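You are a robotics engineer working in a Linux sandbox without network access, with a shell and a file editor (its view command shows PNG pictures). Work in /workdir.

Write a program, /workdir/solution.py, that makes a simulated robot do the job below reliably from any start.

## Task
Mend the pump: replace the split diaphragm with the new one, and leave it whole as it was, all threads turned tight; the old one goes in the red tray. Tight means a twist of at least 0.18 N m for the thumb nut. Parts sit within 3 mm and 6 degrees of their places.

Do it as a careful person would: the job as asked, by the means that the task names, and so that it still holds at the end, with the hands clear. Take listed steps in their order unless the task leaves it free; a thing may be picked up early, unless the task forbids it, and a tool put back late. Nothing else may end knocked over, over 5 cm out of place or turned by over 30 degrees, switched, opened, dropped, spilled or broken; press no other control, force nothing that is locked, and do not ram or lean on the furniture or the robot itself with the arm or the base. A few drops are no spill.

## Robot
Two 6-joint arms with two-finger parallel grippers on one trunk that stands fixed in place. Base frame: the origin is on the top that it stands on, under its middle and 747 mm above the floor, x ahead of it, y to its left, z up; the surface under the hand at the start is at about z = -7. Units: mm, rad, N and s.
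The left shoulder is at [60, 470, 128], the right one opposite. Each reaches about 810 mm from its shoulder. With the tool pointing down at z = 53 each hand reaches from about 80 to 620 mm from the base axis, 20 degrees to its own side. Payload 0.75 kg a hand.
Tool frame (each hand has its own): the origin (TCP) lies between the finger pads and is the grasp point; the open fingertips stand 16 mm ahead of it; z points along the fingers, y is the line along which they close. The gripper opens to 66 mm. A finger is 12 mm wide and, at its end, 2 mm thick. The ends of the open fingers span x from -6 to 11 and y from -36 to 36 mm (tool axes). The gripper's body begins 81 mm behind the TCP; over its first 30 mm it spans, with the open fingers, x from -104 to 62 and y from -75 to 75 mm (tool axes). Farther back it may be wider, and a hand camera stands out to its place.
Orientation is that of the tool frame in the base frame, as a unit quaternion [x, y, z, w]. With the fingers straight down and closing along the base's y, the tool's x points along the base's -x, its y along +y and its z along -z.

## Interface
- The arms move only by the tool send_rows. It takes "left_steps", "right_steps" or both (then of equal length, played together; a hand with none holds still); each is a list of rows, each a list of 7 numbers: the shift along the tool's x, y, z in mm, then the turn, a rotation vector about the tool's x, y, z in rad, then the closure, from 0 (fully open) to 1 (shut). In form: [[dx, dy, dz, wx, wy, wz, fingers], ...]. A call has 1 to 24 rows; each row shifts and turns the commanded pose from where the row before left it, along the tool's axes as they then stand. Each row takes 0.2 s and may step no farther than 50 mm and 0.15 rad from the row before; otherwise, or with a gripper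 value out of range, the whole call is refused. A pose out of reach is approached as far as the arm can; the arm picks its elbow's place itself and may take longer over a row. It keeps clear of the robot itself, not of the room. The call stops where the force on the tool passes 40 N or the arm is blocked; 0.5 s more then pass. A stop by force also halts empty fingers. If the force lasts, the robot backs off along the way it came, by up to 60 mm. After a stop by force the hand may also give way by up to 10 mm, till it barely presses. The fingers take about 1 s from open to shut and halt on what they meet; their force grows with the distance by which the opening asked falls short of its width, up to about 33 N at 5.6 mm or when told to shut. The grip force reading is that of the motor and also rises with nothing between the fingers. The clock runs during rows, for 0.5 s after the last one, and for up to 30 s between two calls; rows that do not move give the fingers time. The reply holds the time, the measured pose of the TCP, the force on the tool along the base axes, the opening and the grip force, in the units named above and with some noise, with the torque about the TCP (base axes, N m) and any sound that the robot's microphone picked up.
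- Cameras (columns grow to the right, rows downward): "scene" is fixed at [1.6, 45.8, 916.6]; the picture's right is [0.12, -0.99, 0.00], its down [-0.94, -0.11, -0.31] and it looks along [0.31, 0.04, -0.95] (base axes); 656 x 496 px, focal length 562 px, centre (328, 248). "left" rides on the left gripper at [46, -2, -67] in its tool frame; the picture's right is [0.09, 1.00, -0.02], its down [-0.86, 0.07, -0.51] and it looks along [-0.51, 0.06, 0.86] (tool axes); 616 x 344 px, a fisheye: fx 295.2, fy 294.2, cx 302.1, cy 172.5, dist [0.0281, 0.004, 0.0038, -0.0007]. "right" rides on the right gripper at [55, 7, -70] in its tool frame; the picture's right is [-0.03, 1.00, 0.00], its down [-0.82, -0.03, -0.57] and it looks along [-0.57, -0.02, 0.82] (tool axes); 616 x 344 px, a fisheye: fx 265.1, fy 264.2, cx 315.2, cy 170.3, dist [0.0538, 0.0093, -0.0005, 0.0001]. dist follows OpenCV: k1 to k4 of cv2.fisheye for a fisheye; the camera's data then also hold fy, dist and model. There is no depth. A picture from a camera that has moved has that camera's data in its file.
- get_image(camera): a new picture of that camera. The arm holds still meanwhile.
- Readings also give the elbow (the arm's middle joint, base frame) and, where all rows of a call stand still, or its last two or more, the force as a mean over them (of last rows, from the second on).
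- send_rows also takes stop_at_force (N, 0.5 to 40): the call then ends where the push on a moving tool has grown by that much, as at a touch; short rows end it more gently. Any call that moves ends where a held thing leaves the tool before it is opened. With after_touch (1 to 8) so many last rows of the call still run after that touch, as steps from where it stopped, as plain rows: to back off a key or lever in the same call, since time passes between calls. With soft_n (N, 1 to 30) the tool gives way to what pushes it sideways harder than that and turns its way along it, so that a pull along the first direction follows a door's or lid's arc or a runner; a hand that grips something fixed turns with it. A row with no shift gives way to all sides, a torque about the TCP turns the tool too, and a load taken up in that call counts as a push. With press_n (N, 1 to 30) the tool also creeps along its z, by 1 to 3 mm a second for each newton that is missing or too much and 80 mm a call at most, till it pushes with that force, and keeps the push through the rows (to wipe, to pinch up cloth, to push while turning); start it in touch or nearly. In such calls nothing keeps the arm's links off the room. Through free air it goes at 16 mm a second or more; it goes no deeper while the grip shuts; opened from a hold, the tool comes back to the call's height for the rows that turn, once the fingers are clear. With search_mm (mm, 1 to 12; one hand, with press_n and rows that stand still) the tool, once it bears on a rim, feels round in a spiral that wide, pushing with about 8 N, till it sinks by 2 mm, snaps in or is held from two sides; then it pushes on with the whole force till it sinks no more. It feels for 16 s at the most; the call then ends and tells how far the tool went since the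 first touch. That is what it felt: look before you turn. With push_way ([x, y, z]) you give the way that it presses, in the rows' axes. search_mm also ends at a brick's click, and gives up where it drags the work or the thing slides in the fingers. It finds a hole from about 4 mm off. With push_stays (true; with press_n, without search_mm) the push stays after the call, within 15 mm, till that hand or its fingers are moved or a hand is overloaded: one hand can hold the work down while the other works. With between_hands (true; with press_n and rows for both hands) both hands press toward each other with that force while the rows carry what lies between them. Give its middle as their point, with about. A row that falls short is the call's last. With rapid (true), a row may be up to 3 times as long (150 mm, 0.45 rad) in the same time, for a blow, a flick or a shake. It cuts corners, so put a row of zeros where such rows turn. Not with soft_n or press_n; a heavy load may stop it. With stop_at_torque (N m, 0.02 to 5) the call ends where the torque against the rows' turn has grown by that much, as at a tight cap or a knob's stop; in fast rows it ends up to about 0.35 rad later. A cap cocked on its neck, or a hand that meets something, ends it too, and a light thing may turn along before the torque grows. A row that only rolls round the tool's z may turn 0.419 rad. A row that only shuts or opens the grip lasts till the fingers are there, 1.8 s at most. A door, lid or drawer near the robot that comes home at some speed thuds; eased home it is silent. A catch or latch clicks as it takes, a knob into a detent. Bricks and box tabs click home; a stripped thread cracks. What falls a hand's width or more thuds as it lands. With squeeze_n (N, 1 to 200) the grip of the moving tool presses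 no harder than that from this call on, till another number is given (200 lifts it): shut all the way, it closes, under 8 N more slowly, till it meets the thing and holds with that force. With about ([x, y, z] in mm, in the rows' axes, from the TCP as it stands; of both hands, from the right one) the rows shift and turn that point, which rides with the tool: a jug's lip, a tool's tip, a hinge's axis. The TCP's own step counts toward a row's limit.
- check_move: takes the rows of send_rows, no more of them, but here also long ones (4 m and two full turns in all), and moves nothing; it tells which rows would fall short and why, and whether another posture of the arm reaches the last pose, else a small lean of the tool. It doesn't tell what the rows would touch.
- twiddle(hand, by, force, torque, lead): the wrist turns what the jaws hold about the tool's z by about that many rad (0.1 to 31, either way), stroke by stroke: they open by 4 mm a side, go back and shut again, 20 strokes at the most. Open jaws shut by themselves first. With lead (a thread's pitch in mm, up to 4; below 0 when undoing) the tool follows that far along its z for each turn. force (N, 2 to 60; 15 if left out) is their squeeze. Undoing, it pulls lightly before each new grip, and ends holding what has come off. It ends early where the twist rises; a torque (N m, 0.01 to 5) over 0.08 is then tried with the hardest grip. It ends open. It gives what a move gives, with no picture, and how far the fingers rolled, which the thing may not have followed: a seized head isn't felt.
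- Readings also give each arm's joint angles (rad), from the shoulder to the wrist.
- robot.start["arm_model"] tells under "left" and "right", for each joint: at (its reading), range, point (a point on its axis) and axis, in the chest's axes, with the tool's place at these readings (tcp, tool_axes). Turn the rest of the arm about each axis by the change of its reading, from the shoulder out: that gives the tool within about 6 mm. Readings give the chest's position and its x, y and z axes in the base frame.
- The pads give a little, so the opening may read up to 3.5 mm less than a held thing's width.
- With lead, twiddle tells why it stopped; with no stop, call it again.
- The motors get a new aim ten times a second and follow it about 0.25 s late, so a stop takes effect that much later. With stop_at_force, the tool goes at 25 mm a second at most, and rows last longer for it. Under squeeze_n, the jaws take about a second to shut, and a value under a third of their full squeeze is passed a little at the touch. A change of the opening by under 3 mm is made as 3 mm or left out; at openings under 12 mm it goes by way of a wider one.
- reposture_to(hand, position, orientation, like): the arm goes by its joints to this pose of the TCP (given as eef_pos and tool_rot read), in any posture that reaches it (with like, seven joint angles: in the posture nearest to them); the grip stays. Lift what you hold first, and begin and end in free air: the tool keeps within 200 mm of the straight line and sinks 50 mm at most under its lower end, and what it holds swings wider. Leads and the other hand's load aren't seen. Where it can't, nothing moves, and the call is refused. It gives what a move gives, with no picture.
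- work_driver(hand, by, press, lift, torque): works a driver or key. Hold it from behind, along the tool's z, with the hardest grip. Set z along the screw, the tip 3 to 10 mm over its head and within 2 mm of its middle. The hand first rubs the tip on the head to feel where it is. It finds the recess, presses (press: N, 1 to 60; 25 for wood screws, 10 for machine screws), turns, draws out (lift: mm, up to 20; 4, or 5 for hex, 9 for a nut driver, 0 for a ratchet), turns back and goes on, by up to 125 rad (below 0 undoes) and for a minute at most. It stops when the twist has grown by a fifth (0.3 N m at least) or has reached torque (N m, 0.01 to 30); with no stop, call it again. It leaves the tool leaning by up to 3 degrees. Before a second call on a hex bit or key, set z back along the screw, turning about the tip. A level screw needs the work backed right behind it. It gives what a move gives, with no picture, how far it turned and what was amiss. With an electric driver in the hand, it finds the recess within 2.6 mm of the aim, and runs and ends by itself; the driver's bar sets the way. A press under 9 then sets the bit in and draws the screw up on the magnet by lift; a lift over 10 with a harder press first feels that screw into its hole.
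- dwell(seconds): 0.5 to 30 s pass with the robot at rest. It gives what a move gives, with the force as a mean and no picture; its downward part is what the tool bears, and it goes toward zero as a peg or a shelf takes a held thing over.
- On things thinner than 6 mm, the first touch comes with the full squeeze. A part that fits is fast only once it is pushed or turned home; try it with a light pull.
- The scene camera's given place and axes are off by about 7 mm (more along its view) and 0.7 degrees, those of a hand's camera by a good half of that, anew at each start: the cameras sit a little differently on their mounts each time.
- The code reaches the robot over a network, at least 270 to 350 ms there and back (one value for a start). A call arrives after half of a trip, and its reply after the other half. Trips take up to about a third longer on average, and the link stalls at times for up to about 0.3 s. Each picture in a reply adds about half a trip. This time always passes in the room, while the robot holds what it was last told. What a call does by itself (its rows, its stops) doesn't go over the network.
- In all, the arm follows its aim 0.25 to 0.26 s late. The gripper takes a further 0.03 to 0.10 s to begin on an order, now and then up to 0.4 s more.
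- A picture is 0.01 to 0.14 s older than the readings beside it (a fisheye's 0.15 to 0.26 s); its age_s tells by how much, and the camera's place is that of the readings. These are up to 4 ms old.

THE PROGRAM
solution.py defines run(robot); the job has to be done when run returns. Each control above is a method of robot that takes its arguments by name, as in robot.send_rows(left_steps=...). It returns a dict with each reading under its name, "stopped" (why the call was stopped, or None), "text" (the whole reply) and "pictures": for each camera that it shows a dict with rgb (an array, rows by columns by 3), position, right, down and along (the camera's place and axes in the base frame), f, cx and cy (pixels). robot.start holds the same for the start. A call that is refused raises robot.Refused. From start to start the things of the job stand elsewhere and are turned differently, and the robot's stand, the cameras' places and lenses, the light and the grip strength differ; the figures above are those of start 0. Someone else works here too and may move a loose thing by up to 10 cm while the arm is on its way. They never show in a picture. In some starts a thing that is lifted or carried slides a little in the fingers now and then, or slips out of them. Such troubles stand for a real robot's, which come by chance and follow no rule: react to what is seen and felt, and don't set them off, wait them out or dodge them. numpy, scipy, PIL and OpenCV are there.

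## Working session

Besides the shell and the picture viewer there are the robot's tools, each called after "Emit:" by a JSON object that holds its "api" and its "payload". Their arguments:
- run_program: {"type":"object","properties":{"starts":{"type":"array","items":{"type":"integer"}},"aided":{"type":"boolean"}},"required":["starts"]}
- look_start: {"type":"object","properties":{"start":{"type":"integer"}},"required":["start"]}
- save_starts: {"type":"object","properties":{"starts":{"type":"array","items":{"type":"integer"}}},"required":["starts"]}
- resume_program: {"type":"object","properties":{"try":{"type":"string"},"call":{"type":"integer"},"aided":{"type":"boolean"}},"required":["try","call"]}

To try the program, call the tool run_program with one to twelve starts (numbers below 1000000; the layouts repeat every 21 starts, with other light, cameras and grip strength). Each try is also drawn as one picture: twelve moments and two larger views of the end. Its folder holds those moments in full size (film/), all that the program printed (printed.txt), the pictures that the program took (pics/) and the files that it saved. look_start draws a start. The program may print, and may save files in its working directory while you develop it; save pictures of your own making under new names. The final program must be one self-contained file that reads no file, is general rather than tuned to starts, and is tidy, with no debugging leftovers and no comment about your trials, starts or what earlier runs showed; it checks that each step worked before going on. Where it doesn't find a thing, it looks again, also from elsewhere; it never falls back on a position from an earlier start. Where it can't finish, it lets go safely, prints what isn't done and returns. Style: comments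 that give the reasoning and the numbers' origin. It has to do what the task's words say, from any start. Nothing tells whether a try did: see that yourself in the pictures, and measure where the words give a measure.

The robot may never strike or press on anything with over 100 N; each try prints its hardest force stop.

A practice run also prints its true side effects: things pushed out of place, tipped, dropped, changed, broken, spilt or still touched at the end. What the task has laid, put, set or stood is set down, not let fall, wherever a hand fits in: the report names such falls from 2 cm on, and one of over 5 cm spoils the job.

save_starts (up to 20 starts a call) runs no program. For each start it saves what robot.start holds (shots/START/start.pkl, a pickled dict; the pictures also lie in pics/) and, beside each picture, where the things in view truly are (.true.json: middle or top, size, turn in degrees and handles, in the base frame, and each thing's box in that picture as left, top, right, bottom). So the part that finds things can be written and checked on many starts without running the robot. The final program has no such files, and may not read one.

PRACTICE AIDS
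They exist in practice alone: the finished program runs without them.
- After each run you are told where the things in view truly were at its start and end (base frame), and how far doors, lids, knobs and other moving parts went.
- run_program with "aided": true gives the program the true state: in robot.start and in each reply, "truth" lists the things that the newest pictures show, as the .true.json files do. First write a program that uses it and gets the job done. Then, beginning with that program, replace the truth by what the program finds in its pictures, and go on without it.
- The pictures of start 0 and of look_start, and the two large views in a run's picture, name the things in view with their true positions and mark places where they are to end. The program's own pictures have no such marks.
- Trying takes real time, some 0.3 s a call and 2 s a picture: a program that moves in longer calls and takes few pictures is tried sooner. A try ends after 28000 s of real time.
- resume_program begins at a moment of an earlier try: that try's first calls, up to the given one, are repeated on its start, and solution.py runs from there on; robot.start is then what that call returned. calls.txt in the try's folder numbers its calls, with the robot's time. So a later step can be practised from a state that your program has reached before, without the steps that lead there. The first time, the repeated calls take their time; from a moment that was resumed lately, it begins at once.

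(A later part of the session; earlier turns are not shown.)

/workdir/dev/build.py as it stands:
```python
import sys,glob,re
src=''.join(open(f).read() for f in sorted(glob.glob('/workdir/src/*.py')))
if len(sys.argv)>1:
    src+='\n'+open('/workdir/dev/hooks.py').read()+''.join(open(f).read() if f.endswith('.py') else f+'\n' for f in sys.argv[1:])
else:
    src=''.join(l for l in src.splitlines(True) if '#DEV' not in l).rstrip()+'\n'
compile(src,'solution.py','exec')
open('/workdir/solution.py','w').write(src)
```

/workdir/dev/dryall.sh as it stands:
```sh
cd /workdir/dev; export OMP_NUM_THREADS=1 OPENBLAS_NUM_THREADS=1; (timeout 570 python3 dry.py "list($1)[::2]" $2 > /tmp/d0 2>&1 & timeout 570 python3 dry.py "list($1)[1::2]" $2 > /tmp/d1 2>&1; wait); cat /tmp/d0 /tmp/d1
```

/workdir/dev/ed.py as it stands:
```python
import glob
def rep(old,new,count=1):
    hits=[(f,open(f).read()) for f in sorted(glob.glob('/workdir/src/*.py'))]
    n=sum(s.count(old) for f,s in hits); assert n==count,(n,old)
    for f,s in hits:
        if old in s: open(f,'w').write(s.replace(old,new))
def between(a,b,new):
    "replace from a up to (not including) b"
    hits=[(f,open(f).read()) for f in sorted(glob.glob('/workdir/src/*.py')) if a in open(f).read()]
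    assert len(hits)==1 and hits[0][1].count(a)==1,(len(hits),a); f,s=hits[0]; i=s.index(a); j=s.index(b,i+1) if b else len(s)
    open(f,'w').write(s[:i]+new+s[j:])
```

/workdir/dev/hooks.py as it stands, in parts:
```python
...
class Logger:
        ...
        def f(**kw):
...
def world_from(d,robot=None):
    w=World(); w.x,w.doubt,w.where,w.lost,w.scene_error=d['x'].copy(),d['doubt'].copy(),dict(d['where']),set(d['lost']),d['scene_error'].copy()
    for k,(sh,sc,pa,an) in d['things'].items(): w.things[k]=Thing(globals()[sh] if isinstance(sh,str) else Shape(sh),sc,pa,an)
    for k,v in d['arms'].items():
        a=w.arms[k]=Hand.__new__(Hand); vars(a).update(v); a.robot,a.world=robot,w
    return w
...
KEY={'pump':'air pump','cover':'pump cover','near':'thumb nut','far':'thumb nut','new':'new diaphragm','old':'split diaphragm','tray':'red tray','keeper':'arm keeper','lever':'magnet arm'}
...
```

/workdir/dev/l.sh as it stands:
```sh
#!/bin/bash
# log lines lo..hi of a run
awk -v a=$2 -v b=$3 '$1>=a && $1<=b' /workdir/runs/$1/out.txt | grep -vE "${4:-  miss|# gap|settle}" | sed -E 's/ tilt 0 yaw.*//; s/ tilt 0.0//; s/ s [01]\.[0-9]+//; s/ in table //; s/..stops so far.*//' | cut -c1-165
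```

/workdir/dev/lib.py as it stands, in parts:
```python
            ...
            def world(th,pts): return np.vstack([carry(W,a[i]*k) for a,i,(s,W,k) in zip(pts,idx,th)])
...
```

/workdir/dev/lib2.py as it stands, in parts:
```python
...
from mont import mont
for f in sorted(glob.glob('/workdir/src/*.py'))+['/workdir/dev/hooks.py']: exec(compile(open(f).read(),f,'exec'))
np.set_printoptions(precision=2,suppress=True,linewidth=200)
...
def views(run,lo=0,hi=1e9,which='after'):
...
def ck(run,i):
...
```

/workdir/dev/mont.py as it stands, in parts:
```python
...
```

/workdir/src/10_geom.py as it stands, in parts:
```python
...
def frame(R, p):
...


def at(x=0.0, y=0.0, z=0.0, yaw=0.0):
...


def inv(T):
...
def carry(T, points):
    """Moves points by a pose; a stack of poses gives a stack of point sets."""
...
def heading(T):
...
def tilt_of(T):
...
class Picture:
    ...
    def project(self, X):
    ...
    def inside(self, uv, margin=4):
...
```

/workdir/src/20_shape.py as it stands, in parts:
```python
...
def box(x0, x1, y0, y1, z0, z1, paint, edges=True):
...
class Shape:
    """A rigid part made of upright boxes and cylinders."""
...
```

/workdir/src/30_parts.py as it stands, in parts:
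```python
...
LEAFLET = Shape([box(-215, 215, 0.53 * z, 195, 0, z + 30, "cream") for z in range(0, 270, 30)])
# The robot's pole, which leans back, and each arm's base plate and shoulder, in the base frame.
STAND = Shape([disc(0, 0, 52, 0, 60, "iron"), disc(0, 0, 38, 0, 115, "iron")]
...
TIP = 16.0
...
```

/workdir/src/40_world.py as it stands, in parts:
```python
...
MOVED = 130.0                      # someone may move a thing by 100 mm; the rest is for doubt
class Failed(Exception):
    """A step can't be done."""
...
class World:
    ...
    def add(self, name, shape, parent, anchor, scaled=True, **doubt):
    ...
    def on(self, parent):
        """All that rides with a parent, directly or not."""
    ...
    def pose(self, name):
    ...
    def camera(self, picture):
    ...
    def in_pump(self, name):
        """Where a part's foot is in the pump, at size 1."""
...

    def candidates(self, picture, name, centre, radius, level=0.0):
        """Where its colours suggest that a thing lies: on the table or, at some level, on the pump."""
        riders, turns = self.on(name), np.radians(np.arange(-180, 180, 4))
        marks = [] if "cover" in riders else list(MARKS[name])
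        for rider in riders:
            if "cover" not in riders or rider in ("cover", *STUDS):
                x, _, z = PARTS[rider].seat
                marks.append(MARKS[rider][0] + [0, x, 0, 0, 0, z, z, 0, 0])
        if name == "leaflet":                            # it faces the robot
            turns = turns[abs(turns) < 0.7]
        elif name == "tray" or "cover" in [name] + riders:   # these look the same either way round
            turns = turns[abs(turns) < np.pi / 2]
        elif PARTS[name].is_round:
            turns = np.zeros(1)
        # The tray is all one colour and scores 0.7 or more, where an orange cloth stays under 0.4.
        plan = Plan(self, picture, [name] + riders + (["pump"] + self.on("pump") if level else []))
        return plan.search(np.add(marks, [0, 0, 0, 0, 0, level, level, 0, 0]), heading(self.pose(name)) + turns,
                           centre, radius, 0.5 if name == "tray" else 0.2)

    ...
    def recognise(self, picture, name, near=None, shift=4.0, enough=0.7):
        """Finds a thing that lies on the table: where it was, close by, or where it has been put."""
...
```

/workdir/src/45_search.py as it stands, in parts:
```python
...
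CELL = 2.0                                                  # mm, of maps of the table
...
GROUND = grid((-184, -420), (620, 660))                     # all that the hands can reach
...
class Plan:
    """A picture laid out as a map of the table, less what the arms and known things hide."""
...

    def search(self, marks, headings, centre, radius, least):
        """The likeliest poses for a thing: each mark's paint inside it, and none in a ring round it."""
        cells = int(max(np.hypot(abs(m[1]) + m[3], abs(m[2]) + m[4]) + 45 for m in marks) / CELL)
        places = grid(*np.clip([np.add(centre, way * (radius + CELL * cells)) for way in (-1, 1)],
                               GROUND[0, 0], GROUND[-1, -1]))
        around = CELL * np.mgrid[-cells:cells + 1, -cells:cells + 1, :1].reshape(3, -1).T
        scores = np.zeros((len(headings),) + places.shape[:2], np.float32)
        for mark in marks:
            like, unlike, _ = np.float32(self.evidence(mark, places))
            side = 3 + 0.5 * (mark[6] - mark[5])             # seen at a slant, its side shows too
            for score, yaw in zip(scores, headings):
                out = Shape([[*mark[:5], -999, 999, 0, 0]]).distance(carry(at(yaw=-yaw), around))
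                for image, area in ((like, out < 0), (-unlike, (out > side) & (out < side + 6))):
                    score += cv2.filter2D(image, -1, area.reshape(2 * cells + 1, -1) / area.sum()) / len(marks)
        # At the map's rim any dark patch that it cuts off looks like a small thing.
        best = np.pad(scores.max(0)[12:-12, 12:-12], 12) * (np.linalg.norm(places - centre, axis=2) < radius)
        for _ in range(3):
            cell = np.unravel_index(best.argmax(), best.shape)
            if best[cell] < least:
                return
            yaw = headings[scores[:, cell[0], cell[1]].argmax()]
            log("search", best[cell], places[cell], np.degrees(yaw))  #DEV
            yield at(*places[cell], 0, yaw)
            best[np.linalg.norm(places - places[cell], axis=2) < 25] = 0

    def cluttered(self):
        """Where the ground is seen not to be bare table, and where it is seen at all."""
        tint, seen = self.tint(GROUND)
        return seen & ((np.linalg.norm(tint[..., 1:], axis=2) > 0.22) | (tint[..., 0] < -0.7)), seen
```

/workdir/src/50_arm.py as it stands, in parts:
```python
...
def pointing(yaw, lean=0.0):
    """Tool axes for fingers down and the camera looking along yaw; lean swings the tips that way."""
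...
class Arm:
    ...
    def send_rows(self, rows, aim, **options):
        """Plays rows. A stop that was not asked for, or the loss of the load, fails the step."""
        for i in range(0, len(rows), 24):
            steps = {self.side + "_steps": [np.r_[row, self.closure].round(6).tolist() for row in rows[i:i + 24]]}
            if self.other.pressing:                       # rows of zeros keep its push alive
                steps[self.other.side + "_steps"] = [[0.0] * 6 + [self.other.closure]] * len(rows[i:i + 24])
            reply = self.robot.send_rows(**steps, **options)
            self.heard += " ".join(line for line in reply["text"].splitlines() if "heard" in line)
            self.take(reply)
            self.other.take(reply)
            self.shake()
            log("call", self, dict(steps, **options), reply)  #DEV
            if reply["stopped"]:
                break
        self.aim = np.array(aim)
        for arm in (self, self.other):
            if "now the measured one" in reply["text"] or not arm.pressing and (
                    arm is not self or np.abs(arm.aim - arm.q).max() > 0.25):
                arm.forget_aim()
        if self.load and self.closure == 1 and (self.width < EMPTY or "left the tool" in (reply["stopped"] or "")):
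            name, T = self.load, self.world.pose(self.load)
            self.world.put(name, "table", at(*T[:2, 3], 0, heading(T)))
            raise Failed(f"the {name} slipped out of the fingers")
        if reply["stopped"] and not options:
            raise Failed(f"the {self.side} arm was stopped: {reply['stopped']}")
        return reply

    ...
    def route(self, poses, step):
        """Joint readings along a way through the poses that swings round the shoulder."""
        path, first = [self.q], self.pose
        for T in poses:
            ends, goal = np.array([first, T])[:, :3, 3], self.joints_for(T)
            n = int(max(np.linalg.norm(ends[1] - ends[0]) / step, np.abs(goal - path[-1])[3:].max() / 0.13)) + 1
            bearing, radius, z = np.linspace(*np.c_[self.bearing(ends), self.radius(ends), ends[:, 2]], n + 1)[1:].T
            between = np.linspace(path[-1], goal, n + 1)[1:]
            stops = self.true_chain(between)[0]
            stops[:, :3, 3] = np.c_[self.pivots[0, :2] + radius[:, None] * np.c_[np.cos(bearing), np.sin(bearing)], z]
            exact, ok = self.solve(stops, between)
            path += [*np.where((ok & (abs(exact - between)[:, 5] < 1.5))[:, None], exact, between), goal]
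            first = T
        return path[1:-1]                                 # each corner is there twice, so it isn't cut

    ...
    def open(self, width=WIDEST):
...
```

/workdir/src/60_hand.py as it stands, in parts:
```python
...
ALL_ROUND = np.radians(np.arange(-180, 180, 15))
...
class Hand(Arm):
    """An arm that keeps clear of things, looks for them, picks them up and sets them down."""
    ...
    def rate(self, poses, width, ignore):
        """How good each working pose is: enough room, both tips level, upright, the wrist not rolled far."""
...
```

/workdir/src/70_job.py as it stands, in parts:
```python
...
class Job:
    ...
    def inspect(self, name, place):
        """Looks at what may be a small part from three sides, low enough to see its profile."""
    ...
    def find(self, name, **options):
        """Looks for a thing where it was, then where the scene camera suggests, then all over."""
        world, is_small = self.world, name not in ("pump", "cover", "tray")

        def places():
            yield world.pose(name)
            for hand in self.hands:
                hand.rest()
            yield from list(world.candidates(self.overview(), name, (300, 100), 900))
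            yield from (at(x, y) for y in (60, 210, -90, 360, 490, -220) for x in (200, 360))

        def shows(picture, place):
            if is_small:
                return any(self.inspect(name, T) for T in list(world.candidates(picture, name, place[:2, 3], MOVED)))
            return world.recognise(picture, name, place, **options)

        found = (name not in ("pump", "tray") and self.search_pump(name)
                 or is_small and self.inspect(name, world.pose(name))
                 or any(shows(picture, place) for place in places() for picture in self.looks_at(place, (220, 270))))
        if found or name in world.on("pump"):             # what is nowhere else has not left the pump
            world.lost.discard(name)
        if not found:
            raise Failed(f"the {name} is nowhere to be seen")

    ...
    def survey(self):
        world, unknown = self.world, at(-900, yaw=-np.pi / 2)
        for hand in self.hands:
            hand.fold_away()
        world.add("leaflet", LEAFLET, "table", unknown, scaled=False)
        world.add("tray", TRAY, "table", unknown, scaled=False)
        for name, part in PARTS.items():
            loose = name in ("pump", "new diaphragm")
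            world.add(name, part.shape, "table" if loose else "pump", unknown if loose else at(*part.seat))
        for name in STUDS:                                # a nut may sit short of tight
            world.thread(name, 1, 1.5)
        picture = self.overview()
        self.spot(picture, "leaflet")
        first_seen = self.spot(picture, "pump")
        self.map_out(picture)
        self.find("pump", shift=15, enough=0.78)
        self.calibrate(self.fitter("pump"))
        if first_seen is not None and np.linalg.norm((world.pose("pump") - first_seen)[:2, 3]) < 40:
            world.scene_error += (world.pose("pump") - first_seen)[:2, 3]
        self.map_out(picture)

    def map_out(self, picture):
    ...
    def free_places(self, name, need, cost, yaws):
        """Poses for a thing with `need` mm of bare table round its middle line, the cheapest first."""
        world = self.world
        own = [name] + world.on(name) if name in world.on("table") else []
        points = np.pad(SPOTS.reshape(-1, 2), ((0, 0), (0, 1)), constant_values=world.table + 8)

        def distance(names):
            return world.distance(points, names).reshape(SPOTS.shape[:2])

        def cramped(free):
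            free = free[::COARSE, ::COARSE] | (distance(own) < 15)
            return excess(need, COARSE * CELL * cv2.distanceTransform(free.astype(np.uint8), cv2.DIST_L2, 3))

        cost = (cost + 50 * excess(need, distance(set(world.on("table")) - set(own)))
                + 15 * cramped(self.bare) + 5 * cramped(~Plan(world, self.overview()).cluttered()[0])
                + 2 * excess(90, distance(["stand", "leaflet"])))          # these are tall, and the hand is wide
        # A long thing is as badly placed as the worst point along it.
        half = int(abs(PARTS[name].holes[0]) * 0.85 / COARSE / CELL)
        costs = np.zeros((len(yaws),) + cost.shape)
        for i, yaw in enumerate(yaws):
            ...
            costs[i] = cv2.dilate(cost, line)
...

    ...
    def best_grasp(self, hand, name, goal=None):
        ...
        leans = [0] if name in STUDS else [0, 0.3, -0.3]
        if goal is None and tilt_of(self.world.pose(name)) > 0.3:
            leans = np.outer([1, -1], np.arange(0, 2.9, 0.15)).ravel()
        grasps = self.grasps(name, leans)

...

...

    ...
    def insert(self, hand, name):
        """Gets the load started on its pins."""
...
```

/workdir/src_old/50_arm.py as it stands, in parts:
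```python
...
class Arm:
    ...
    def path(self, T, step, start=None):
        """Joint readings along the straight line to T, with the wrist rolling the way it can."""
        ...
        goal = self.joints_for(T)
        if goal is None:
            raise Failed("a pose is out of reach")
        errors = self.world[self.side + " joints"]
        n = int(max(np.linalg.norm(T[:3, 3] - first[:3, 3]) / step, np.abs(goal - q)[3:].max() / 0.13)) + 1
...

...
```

View /workdir/view/a.jpg

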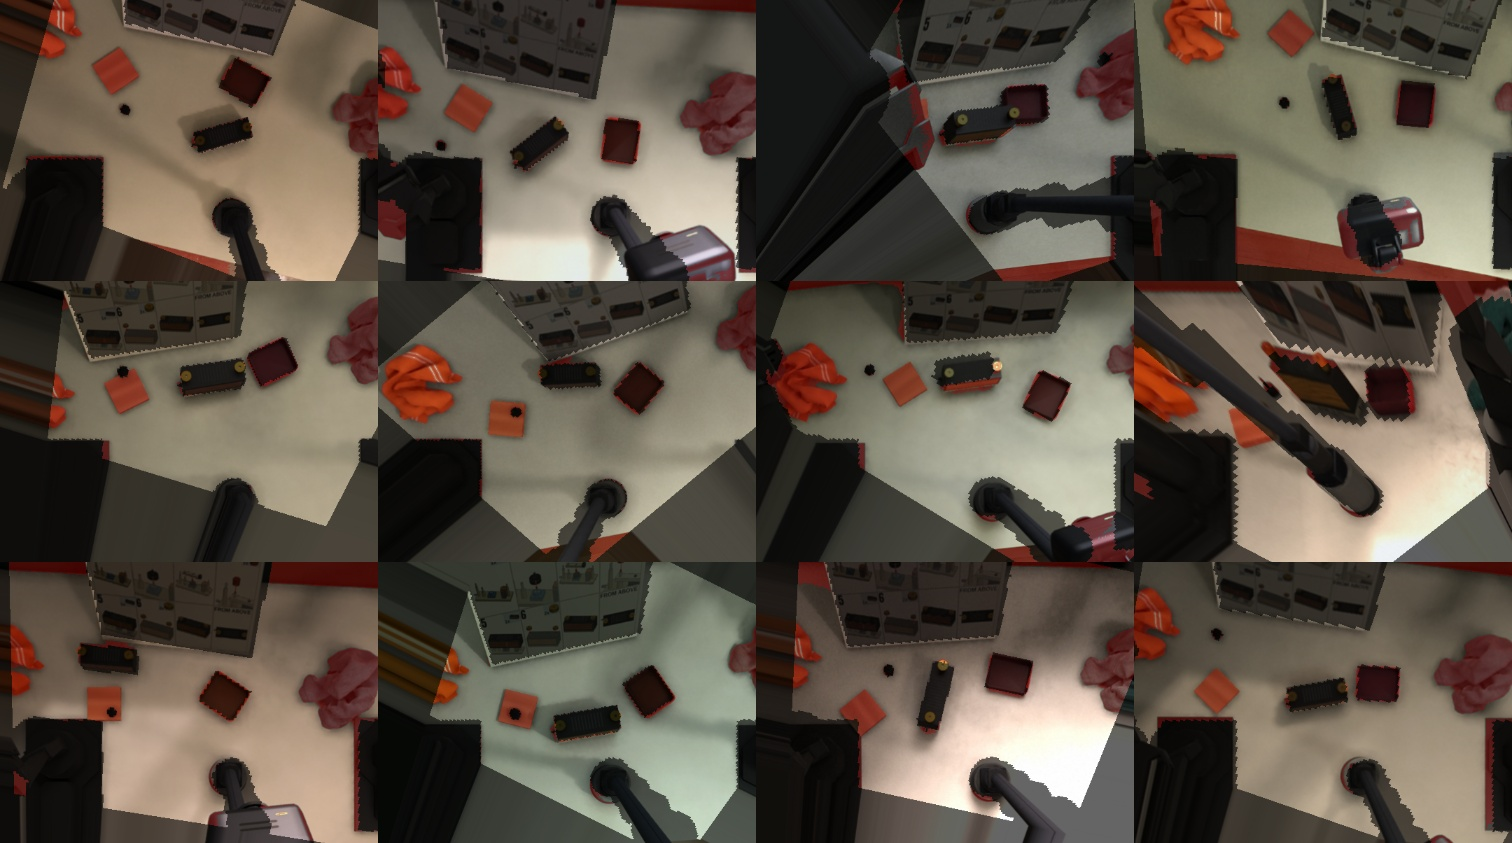

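```bash
cd /workdir && bash dev/l.sh 057_start429 176 563 | grep -E "search|see near nut" | awk '{print $1,$3,$4,$5,$6,$7}' | tr '\n' ';' | cut -c1-2500; cat > /tmp/a.py <<'E'
exec(open('/workdir/dev/lib2.py').read())
V=views('057_start429',176,563,'before'); ims=[]
for n,p in V.items():
    X=carry(inv(p.w.camera(p)),[[54,346,11]]); uv=p.project(X)
    if p.inside(uv)[0] and X[0,2]>0 and (np.linalg.norm(X)<330 or p.name=='scene'):
        im=cv2.getRectSubPix(np.ascontiguousarray(p.rgb[...,::-1]).astype(np.uint8),(100,100),tuple(map(float,uv[0]))); im=cv2.resize(im,(250,250),interpolation=cv2.INTER_CUBIC)
        cv2.putText(im,f'{n} {p.name}',(3,14),0,.5,(0,255,255)); ims.append(im)
ims=ims[:12]; ims+=[ims[0]*0]*(-len(ims)%6)
cv2.imwrite('/workdir/view/a.jpg',np.vstack([np.hstack(ims[i:i+6]) for i in range(0,len(ims),6)]))
E
python3 /tmp/a.py
```

```text
185 near nut 0.11 |u| 0.0;185 near nut 0.09 |u| 0.4;185 near nut 0.04 |u| 2.0;185 near nut 0.04 |u| 1.0;185 near nut 0.05 |u| 1.1;185 near nut 0.04 |u| 0.4;185 near nut 0.04 |u| 0.6;185 near nut 0.05 |u| 0.4;185 near nut 0.04 |u| 1.3;195 search 0.26 [164.8 230.2] -102.77;201 search 0.23 [168.8 232.2] -102.77;203 search 0.63 [304. 414.] -102.77;203 search 0.56 [342. 442.] -102.77;203 search 0.49 [256. 442.] -102.77;205 search 0.69 [312. 424.] -102.77;205 search 0.6 [264. 442.] -102.77;205 search 0.52 [348. 442.] -102.77;211 search 0.67 [310. 424.] -102.77;217 search 0.56 [262. 440.] -102.77;223 search 0.37 [330. 438.] -102.77;225 search 0.69 [314. 414.] -102.77;225 search 0.57 [404. 496.] -102.77;225 search 0.57 [262. 440.] -102.77;231 search 0.62 [310. 414.] -102.77;237 search 0.43 [410. 488.] -102.77;243 search 0.5 [264. 440.] -102.77;245 search 0.77 [314. 424.] -102.77;245 search 0.61 [404. 490.] -102.77;245 search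 0.58 [264. 440.] -102.77;251 search 0.76 [314. 426.] -102.77;257 search 0.58 [406. 496.] -102.77;263 search 0.49 [266. 440.] -102.77;265 search 0.74 [316. 424.] -102.77;265 search 0.57 [262. 442.] -102.77;265 search 0.51 [320. 476.] -102.77;271 search 0.78 [316. 426.] -102.77;277 search 0.49 [266. 440.] -102.77;283 search 0.54 [320. 474.] -102.77;283 near nut 0.72 |u| 2.3;285 search 0.67 [310. 424.] -102.77;285 search 0.53 [264. 440.] -102.77;285 search 0.51 [378. 470.] -102.77;292 search 0.68 [310. 424.] -102.77;299 search 0.58 [262. 442.] -102.77;305 search 0.47 [394. 478.] -102.77;307 search 0.68 [314. 422.] -102.77;307 search 0.58 [262. 442.] -102.77;307 search 0.49 [360. 448.] -102.77;314 search 0.68 [314. 410.] -102.77;320 search 0.5 [258. 440.] -102.77;326 search 0.5 [354. 442.] -102.77;336 search 0.24 [166. 232.] -102.77;336 search 0.23 [180. 296.] -102.77;336 search 0.22 [224. 218.] -102.77;342 search 0.24 [160. 236.] -102.77;349 search 0.23 [182. 296.] -102.77;355 search 0.22 [228. 222.] -102.77;357 search 0.26 [166. 230.] -102.77;357 search 0.24 [226. 214.] -102.77;357 search 0.23 [242. 278.] -102.77;363 search 0.23 [160. 232.] -102.77;369 search 0.22 [224. 220.] -102.77;375 search 0.24 [248. 278.] -102.77;393 search 0.51 [264. 440.] -102.77;393 search 0.48 [308. 432.] -102.77;393 search 0.44 [234. 460.] -102.77;399 search 0.49 [264. 440.] -102.77;405 search 0.78 [316. 426.] -102.77;411 search 0.42 [238. 458.] -102.77;413 search 0.67 [312. 412.] -102.77;413 search 0.63 [260. 440.] -102.77;413 search 0.5 [272. 462.] -102.77;420 searc
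```

View /workdir/view/a.jpg

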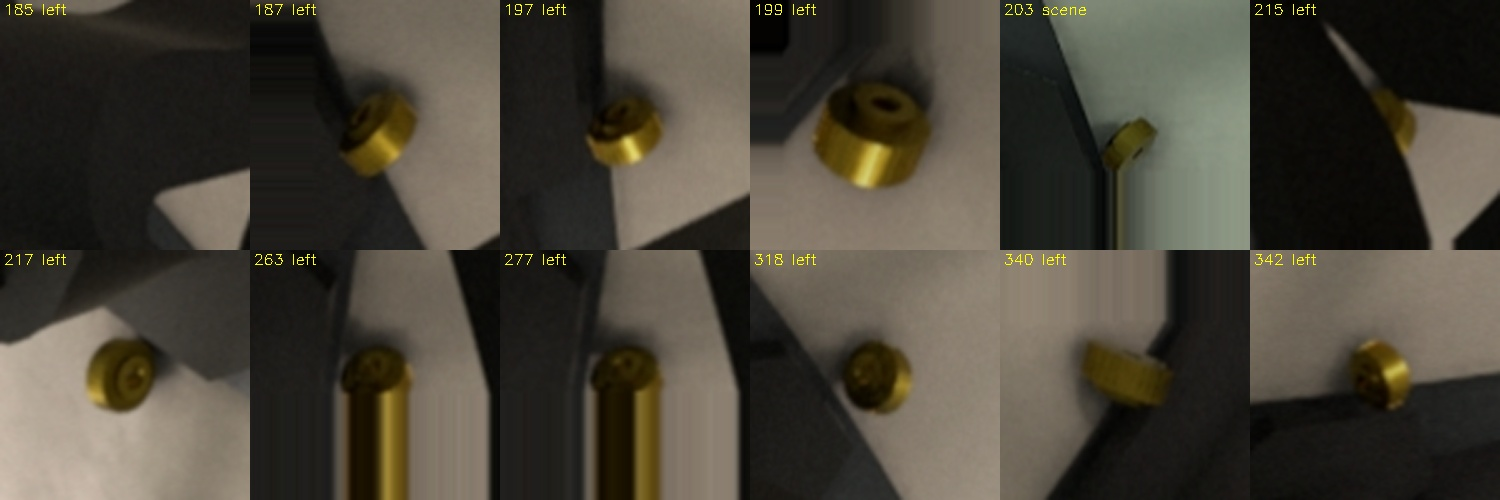

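```bash
cd /workdir && cat > /tmp/a.py <<'E'
exec(open('/workdir/dev/lib2.py').read())
V=views('057_start429',176,563,'before'); out=[]
def log(k,*a):
    if k=='search': out.append(f'{n}:{a[0]:.2f}')
for n,p in V.items():
    X=carry(inv(p.w.camera(p)),[[54,346,11]]); uv=p.project(X)
    if p.inside(uv)[0] and X[0,2]>0: list(p.w.candidates(p,'near nut',(54,346),20))
print(*out)
job=ck('057_start429',2); w=job.world; print(job.hands[0].limits.T)
# reach map for tips at table: least lean needed
for x in range(240,-121,-40):
    row=[]
    for y in range(560,-321,-40):
        best='  .'
        if w.distance(np.array([[x,y,w.table+6.]]),['stand'])[0]<12: row.append('  #'); continue
        for lean in (0,0.3,0.6,0.9):
            ok=False
            for h in job.hands:
                P=np.array([frame(pointing(yaw,l),[x,y,w.table+7])@at(0,0,4-TIP) for yaw in ALL_ROUND for l in {lean,-lean}])
                ok|=h.rate(P,41,[n for n in w.things if n!='stand']).max()>-np.inf
            if ok: best=f'{lean*10:3.0f}'; break
        row.append(best)
    print(f'{x:4d}',*row,sep='')
print('    ',*[f'{y//10:3d}' for y in range(560,-321,-40)],sep='')
E
python3 /tmp/a.py
```

```text
183:0.35 187:0.49 197:0.56 199:0.41 203:0.26 211:0.51 211:0.38 213:0.58 213:0.40 243:0.52 243:0.23 263:0.52 265:0.58 277:0.48 279:0.54 279:0.37 289:0.55 289:0.38 294:0.53 294:0.47 303:0.50 303:0.41 307:0.74 311:0.51 311:0.35 318:0.57 320:0.53 320:0.33 322:0.51 322:0.42 340:0.31 342:0.56 342:0.23 344:0.54 355:0.32 357:0.42 359:0.32 389:0.48 399:0.57 409:0.50 411:0.62 413:0.58 417:0.56 417:0.36 424:0.58 426:0.50 426:0.29 428:0.56 430:0.44 430:0.27 450:0.34 459:0.57 459:0.38 473:0.55 473:0.39 475:0.21 477:0.58 477:0.43 485:0.59 485:0.28 487:0.51 487:0.36 489:0.56 489:0.30 503:0.29 506:0.52 506:0.47 518:0.60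 518:0.32 528:0.40 528:0.35 530:0.50 530:0.42 542:0.58 542:0.40 544:0.54 544:0.33 554:0.39 554:0.24
[[-3.05 -1.82  0.03 -3.05 -1.83 -3.05]
 [ 3.05  1.22  3.11  3.05  2.2   3.05]]
 240  0  0  0  0  0  0  0  0  0  0  0  0  0  0  0  0  0  0  0  0  0  0  0
 200  0  3  3  3  0  0  0  0  0  0  0  0  0  0  3  0  0  0  0  0  0  0  0
 160  #  #  #  #  #  #  0  0  0  0  3  6  0  0  6  3  0  0  0  0  0  0  0
 120  #  #  #  #  #  #  0  0  0  0  3  3  0  0  0  0  0  0  0  0  0  0  0
  80  #  #  #  #  #  #  3  0  0  0  0  0  0  .  .  3  0  0  0  0  0  0  3
  40  #  #  #  #  #  #  3  0  0  0  0  0  3  #  #  #  3  0  0  0  0  0  3
   0  #  #  #  #  #  #  0  0  0  0  0  0  6  #  #  #  3  0  0  0  0  0  0
 -40  #  #  #  #  #  #  0  0  0  0  0  0  3  #  #  #  3  0  0  0  0  0  0
 -80  #  #  #  #  #  #  0  0  0  0  0  0  0  3  6  3  0  0  0  0  0  0  0
-120  #  #  #  #  #  #  0  0  0  0  0  0  0  3  3  3  0  0  0  0  0  0  0
     56 52 48 44 40 36 32 28 24 20 16 12  8  4  0 -4 -8-12-16-20-24-28-32
```

```bash
cd /workdir/dev && cat ../src/10_geom.py | sed -n 1,60p; cat > /tmp/e.py <<'E'
import sys; sys.path.insert(0,'/workdir/dev')
from ed import *
rep('''        """Joint readings along a way through the poses that swings round the shoulder."""''','''        """Joint readings along a way through the poses that swings round the shoulder, close in."""''')
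rep('''            bearing, radius, z = np.linspace(*np.c_[self.bearing(ends), self.radius(ends), ends[:, 2]], n + 1)[1:].T
''','''            radii = self.radius(ends)
            arc, radius, z = np.linspace(*np.c_[radii * self.bearing(ends), radii, ends[:, 2]], n + 1)[1:].T
            bearing = arc / radius
''')
rep('''# The robot's pole, which''','''WALL = Shape([box(0, 100, -1200, 1200, 0, 900, "iron")])
# The robot's pole, which''')
rep('''    def cluttered(self):''','''    def far_edge(self):
        """Where the wall rises: along the longest straight end of bare table, or else beyond the map."""
        cluttered, seen = self.cluttered()
        ends = np.pad(GROUND[1:-7][(seen & ~cluttered)[:-8] & cluttered[1:-7] & cluttered[8:]], ((0, 0), (0, 1)))
        lines = [at(x, yaw=yaw) for x in range(500, 700, 4) for yaw in np.arange(-0.3, 0.3, 0.02)]
        lengths = [CELL * (abs(carry(inv(T), ends)[:, 0]) < 4).sum() for T in lines]
        return lines[np.argmax(lengths)] if max(lengths) > 120 else at(GROUND[-1, 0, 0])

    def cluttered(self):''')
rep('''        self.map_out(picture)
        self.find("pump", shift=15''','''        self.map_out(picture)
        world.add("wall", WALL, "table", Plan(world, picture).far_edge(), scaled=False)
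        self.find("pump", shift=15''')
rep('distance(["stand", "leaflet"])))          # these','distance(["stand", "leaflet", "wall"])))  # these')
rep('''raise Failed(f"the {self.side} arm was stopped: {reply['stopped']}")''','''raise Failed(f"the {self.side} arm has run into something")''')
E
python3 /tmp/e.py; cat > /tmp/a.py <<'E'
exec(open('/workdir/dev/lib2.py').read())
done={}
for d in sorted(glob.glob('/workdir/runs/0[45]*'))[::-1]:
    r=d[14:]; k=int(r.split('start')[1])%21
    if len(done.get(k,[]))>=2 or not os.path.exists(d+'/ck_0.pkl') or not os.path.exists(d+'/ck_1.pkl'): continue
    V=views(r,0,8,'after'); p=[p for p in V.values() if p.name=='scene'][0]; w=ck(r,1).world
    T=Plan(w,p).far_edge(); done.setdefault(k,[]).append((round(T[0,3]),round(np.degrees(heading(T)))))
print(sorted(done.items()))
E
python3 /tmp/a.py
```

```text
# ---------------------------------------------------------------- poses and cameras

def rot(v):
    return cv2.Rodrigues(np.asarray(v, float))[0]


def rotvec(R):
    return Rotation.from_matrix(R).as_rotvec()


def frame(R, p):
    T = np.eye(4)
    T[:3, :3], T[:3, 3] = R, p
    return T


def at(x=0.0, y=0.0, z=0.0, yaw=0.0):
    return frame(rot([0, 0, yaw]), [x, y, z])


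def inv(T):
    return frame(T[:3, :3].T, -T[:3, :3].T @ T[:3, 3])


def carry(T, points):
    """Moves points by a pose; a stack of poses gives a stack of point sets."""
    return np.asarray(points, float) @ T[..., :3, :3].swapaxes(-1, -2) + (T[:3, 3] if T.ndim == 2 else T[:, None, :3, 3])


def from_six(v):
    return frame(rot(v[3:6]), v[:3])


def to_six(T):
    return np.r_[T[:3, 3], rotvec(T[:3, :3])]


def heading(T):
    return np.arctan2(T[1, 0], T[0, 0])


def tilt_of(T):
    return np.arccos(np.clip(T[2, 2], -1, 1))


def wrap(angle, period=2 * np.pi):
    return (angle + period / 2) % period - period / 2


def unit(v):
    return v / (np.linalg.norm(v, axis=-1, keepdims=True) + 1e-12)


def sample(image, uv):
    """Bilinear lookup at an (n, m, 2) array of pixel places."""
    return cv2.remap(image, np.asarray(uv, np.float32), None, cv2.INTER_LINEAR,
                     borderMode=cv2.BORDER_REPLICATE)


class Picture:
[(0, [(618, 0), (618, 0)]), (1, [(608, -3), (604, -3)]), (2, [(618, 0), (618, 0)]), (3, [(618, 0), (618, 0)]), (4, [(618, 0), (624, 8)]), (5, [(618, 0), (618, 0)]), (6, [(618, 0), (618, 0)]), (7, [(580, -1), (588, 0)]), (8, [(564, -2), (564, -3)]), (9, [(618, 0), (618, 0)]), (10, [(618, 0), (618, 0)]), (11, [(618, 0)]), (12, [(618, 0), (618, 0)]), (13, [(618, 0)]), (14, [(618, 0), (604, -1)]), (15, [(618, 0)]), (16, [(618, 0)]), (17, [(618, 0)]), (18, [(618, 0)]), (19, [(632, -7), (628, -6)])]
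```

```bash
cd /workdir/dev && cat > /tmp/e.py <<'E'
import sys; sys.path.insert(0,'/workdir/dev')
from ed import *
rep("box(0, 100, -1200, 1200, 0, 900,","box(0, 999, -999, 999, 0, 1999,")
rep('''        if goal is None and tilt_of(self.world.pose(name)) > 0.3:
            leans = np.outer([1, -1], np.arange(0, 2.9, 0.15)).ravel()
''','''        if goal is None:
            leans = np.outer([1, -1], np.arange(0, tilt_of(self.world.pose(name)) + 0.8, 0.15)).ravel()
''')
rep('''        world, is_small = self.world, name not in ("pump", "cover", "tray")
''','''        world, is_small, tried = self.world, name not in ("pump", "cover", "tray"), []
''')
rep("(at(x, y) for y in (60, 210, -90, 360, 490, -220) for x in (200, 360))","(at(x, y) for x in (200, 370, 20) for y in (130, -100, 300, -260, 480))")
rep('''            if is_small:
                return any(self.inspect(name, T) for T in list(world.candidates(picture, name, place[:2, 3], MOVED)))
            return world.recognise(picture, name, place, **options)
''','''            if not is_small:
                return world.recognise(picture, name, place, **options)
            fresh = list(world.candidates(picture, name, place[:2, 3], 2 * MOVED, skip=tried))      # it may roll far
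            tried.extend(fresh)
            return any(self.inspect(name, T) for T in fresh)
''')
rep("def candidates(self, picture, name, centre, radius, level=0.0):","def candidates(self, picture, name, centre, radius, level=0.0, skip=()):")
rep('''centre, radius, 0.5 if name == "tray" else 0.2)''','''centre, radius, 0.5 if name == "tray" else 0.2, skip)''')
rep("def search(self, marks, headings, centre, radius, least):","def search(self, marks, headings, centre, radius, least, skip):")
rep('''        for _ in range(3):
            cell = np.unravel_index(best.argmax(), best.shape)
''','''        for T in skip:
            best[np.linalg.norm(places - T[:2, 3], axis=2) < 20] = 0
        for _ in range(3):
            cell = np.unravel_index(best.argmax(), best.shape)
''')
s=open('hooks.py').read()
s=s.replace("    for k,v in d['arms'].items():\n","    if 'wall' not in w.things and 'leaflet' in w.things: w.add('wall',WALL,'table',at(618),scaled=False)\n    for k,v in d['arms'].items():\n")
open('hooks.py','w').write(s)
E
python3 /tmp/e.py; cat > p_drop.py <<'E'
# development only: lets go of each load once, a random way into its first carry
DROPPED=set(); ARMED=[None]; _lift=Hand.lift; _play=Hand.play; RNG=[]
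def lift(self,name,grip):
    if not RNG: RNG.append(np.random.default_rng(int(abs(self.robot.start['left_eef_pos'][0])*10+abs(self.robot.start['right_eef_pos'][1])*1e4)))
    key=(name,name in self.world.on('pump')); _lift(self,name,grip)
    if key not in DROPPED and name!='pump':
        DROPPED.add(key)
        if RNG[0].random()<CHANCE.get(key,CHANCE.get(name,CHANCE[0])): ARMED[0]=key
def play(self,path,learn=0.6):
    if ARMED[0] and self.load==ARMED[0][0] and sys._getframe(1).f_code.co_name=='go':
        key,ARMED[0]=ARMED[0],None; k=RNG[0].integers(0,7)
        if k: _play(self,path[:k],learn)
        T=self.world.pose(self.load); f=self.world.in_pump(self.load); self.open(self.width+7)
        r=self.robot.get_image(camera='scene'); tr=r.get('truth') or []; r=self.robot.get_image(camera=self.side); tr=tr+(r.get('truth') or [])
        t={(*t['centre'],t['tilt']) for t in tr if t['name']==KEY[key[0].split()[0]]}
        say('# DROP',*key,'from',T[:3,3].round(),'pump',f.round(),'->',[(carry(inv(self.world.pose('pump')),u[:3]).round().tolist(),u[3]) for u in t]); self.open(0)
    return _play(self,path,learn)
Hand.lift,Hand.play=lift,play
CHANCE={0:0.6}
_say=say
def say(*a):
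    _say(*a)
    if 'nowhere' in str(a[-1]): raise Halt
def print(*a,**k):
    import builtins
    if k: builtins.print(*a,**k)
E
cd .. && timeout 575 bash dev/dryall.sh "range(14)" 2>&1 | cut -c1-200
```

```text
0 [220.  36.] -74 n:l51/2.6^5 f:r13/6.0^8 k:l27@0^5 o:l22@40^8 n:l36/2.9^5 f:r50/3.4^5 537 147 69s
2 [228.  40.] -82 n:l27/2.9^5 f:r43/5.8^8 k:l20@-21^5 o:r25@-33^8 n:l80/5.8^8 f:r54/3.4^5 545 145 68s
4 [330.  84.] -82 n:l45/2.9^3 f:r33/6.0^8 k:l27@-0^8 o:l31@45^8 n:l68/5.8^5 f:r76/3.9^5 549 141 58s
6 [358.  62.] -82 n:l43/3.1^5 f:r38/5.8^8 k:l29@0^5 o:l28@43^8 n:l64/5.8^8 f:r55/3.7^5 569 150 59s
8 [336. 320.] -94 MOVE[200. 108.]-160 n:l41/3.9^5 f:r16/5.8^8 k:l24@0^8 o:r18@-31^5 n:l38/4.2^5 f:r26/3.7^5 MOVE[336. 320.]-94 577 162 62s
10 [232. 118.] -94 n:l40/3.4^5 f:r50/2.9^5 k:l27@-0^5 o:l26@41^8 n:l62/6.0^8 f:r46/2.9^5 530 141 58s
12 [282.  46.] -10 n:l40/3.1^3 f:l27/2.6^5 k:l28@-0^8 o:l30@46^5 n:l53/3.7^5 f:l26/2.9^5 545 144 64s
1 [202. 202.] -54 MOVE[206.  84.]-20 n:l49/3.7^5 f:r39/5.8^8 k:l24@-0^8 o:l23@42^8 n:l16/5.8^8 f:r31/4.5^5 MOVE[202. 202.]-54 572 158 65s
3 [272.  74.] -166 n:l38/4.7^5 f:r31/3.7^5 k:l34@0^5 o:l23@-31^8 n:l50/4.7^5 FAIL screw the near nut tight: there is no room to turn the near nut strokes<tighten<screw_on 463 121 57s
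5 [338.  92.] -90 n:l43/1.8^5 f:r51/3.1^5 k:l28@0^5 o:l30@40^5 n:l60/5.8^8 f:r26/3.1^5 546 138 59s
7 [278.  64.] -102 n:l47/3.4^5 f:r47/2.9^5 k:l26@0^8 o:l26@41^8 n:l65/5.8^8 f:r44/2.9^5 540 140 65s
9 [158.  74.] -78 n:l41/2.4^3 f:r30/6.0^8 k:l26@0^8 o:l26@46^8 n:l65/5.8^8 f:r67/3.4^5 548 143 66s
11 [370.  86.] -66 n:l32/2.6^3 f:l29/5.5^8 k:l28@-0^8 o:r26@-33^8 n:l64/5.8^8 f:l25/5.2^8 541 143 55s
13 [222. 114.] -78 n:l46/2.9^5 f:r17/5.8^8 k:l28@-0^5 o:r25@-32^8 n:l77/5.8^8 f:r26/3.4^5 537 142 58s
```

```bash
cd /workdir && timeout 575 bash dev/dryall.sh "range(14,20)" 2>&1 | cut -c1-200; python3 dev/build.py "MAXFAIL=25" dev/p_drop.py
```

```text
14 [242. 170.] -14 n:l30/1.8^8 f:l35/5.2^8 k:l30@-0^8 o:l29@44^8 n:l14/6.0^8 f:l29/2.6^5 562 145 51s
16 [280.  50.] -94 n:l42/3.4^5 f:r36/6.0^8 k:l35@0^5 o:l29@44^8 n:l61/6.0^8 f:r53/3.4^5 562 139 66s
18 [250.  54.] -74 n:l48/2.9^5 f:r26/6.0^8 k:l23@-0^8 o:l27@43^8 n:l72/6.0^8 f:r36/3.7^5 552 147 66s
15 [342.  76.] -154 n:l44/4.5^5 f:r26/3.1^5 k:l26@0^5 o:r25@-33^8 n:l64/5.8^8 f:r28/3.1^5 545 142 57s
17 [220.  56.] -74 n:l29/2.6^3 f:r27/6.0^8 k:l23@0^5 o:r26@-34^8 n:l72/6.0^8 f:r55/3.7^5 544 147 67s
19 [218. 124.] -82 n:l50/3.1^5 f:r26/5.8^8 k:l29@0^8 o:l27@43^8 n:l71/6.0^8 f:r51/3.4^5 545 145 56s
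```

```bash
cd /workdir && ls && ls src dev && wc -l src/* && cat dev/dry.py
```

```text
bak
dev
pics
runs
shots
solution.py
src
src_old
start0
view
dev:
an1.py
an10.py
an11.py
an12.py
an13.py
an14.py
an15.py
an16.py
an17.py
an18.py
an19.py
an2.py
an20.py
an21.py
an22.py
an3.py
an4.py
an5.py
an6.py
an7.py
an8.py
an9.py
build.py
cam0.py
dry.py
dryall.sh
e1.py
e2.py
e3.py
ed.py
ev.py
fake.py
gaps.py
hooks.py
kin.pkl
kin0.py
l.sh
lay.py
lib.py
lib2.py
mont.py
p_drop.py
p_reach.py
p_tight.py
p_tip.py
plot.py
pres.py
ref.pkl
refits.py
s.sh
shares.py
slides.py
surv.py
t.py
t1.py
t2.py
t3.py
t4.py
tw.py

src:
00_head.py
10_geom.py
20_shape.py
30_parts.py
40_world.py
45_search.py
50_arm.py
60_hand.py
70_job.py
     8 src/00_head.py
   110 src/10_geom.py
   233 src/20_shape.py
    81 src/30_parts.py
   361 src/40_world.py
   115 src/45_search.py
   321 src/50_arm.py
   293 src/60_hand.py
   681 src/70_job.py
  2203 total
# kinematic dry run: perfect arm, perfect vision
from lib2 import *
import lib2
class R:
    class Refused(Exception): pass
def setup(k,shift=None):
    d=sorted(glob.glob(f'/workdir/runs/03[12]_start{k}'))[-1]; L=load(d+'/log.pkl'); r=R(); r.start=L[0][2]
    for x in (r.start,L[-1][2]):
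        for p in x['pictures'].values(): p['rgb']=cv2.imdecode(p['rgb'],1)
    job=Job(r); job.look_inside=lambda:0
    def ov():
        p=Picture(L[-1][2],'scene'); p.joints={k:np.array(L[-1][2][k+'_joint angles'] if k+'_joint angles' in L[-1][2] else L[-2][2][k+'_joint angles'])[JOINTS] for k in ('left','right')}; return p
    job.overview=ov
    T={t['name']:t for x in L for t in x[2].get('truth') or [] if 'centre' in t}
    if 'pump cover' in T: job.world.x[job.world.where['size']]=T['pump cover']['size'][0]/160
    return job
STAT={'rows':0,'pics':0}
def setq(a,q): a.q=a.aim=np.array(q); a.read=a.chain(a.q)[0]
def play(a,path,learn=0): STAT['rows']+=len(path)+6; setq(a,path[-1])
def look(a):
    STAT['pics']+=1
def opn(a,width=WIDEST):
    a.closure=1-width/WIDEST; a.width=width
def pinch(a,name): a.closure=1; a.width=PARTS[name].across*a.world.size
def roll(a,angle,speed=0,**o):
    setq(a,a.q+angle*a.rolling); a.twist=.4*(speed==.05); STAT['n']=STAT.get('n',0)+abs(angle)*bool(o); st=STAT['n']>35
    assert abs(a.q[5])<a.limits[5,1],'roll limit'
    if st: STAT['n']=0
    return {'stopped':st}
def press(a,f): a.pressing=f>0; a.heard+='snap'*(f>17)
for n,f in dict(play=play,look=look,open=opn,pinch=pinch,roll=roll,press=press,touch_down=lambda a,m:True).items(): setattr(Hand,n,f)
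World.see=lambda *a:1.0; World.see_fingers=lambda *a:True; World.recognise=lambda *a,**k:True
_Plan=lib2.Plan
class NoPlan:
    def cluttered(s): return np.zeros(GROUND.shape[:2],bool),np.ones(GROUND.shape[:2],bool)
lib2.Plan=lambda w,p,*a: NoPlan() if p is None else _Plan(w,p,*a)
_find=Job.find
Job.find=lambda s,n,**k:_find(s,n,**k) if n in('pump','tray','cover') else s.world.lost.discard(n)
def go(k,seed=0):
    job=setup(k); t=time.time(); out=[]; STAT.update(rows=0,pics=0)
    def lg(kind,*a):
        if kind=='team' and sys._getframe(2).f_code.co_name=='hold_for': out.append(f"{a[0][:1]}:{a[1][0]}{a[3]:.0f}"+(f"/{a[4]:.1f}" if a[4] else f"@{a[7][0]:.0f}")+f"^{a[6]}"[:4].replace('0.',''))
        if kind=='move pump': out.append(f'MOVE{a[0].round()}{a[1]:.0f}')
    lib2.log=lg
    for i,(title,step) in enumerate(job.steps()):
        try: step()
        except Failed as e:
            import traceback; out.append(f"FAIL {title}: {e} "+'<'.join(f.name for f in traceback.extract_tb(e.__traceback__)[:0:-1])); break
        if i==0:
            if seed:
                g=np.random.default_rng(seed*100+k); w=job.world; P=w.pose('pump')
                while 1:
                    a=g.uniform(0,6.3); w.lay('pump',at(*g.uniform(40,100)*np.array([np.cos(a),np.sin(a)]))@P@at(yaw=g.uniform(-.5,.5)),1)
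                    if w.distance(carry(w.pose('pump'),[[x,0,10] for x in range(-60,61,20)]),['tray','leaflet','stand','new diaphragm']).min()>45: break
            P=job.world.pose('pump'); out.append(f"{P[:2,3].round()} {np.degrees(heading(P)):.0f}")
    print(k,*out,STAT['rows']//5,STAT['pics'],'%.0fs'%(time.time()-t),flush=True); return job
if __name__=='__main__':
    for k in eval(sys.argv[1]): go(k,int(sys.argv[2]) if len(sys.argv)>2 else 0)
```

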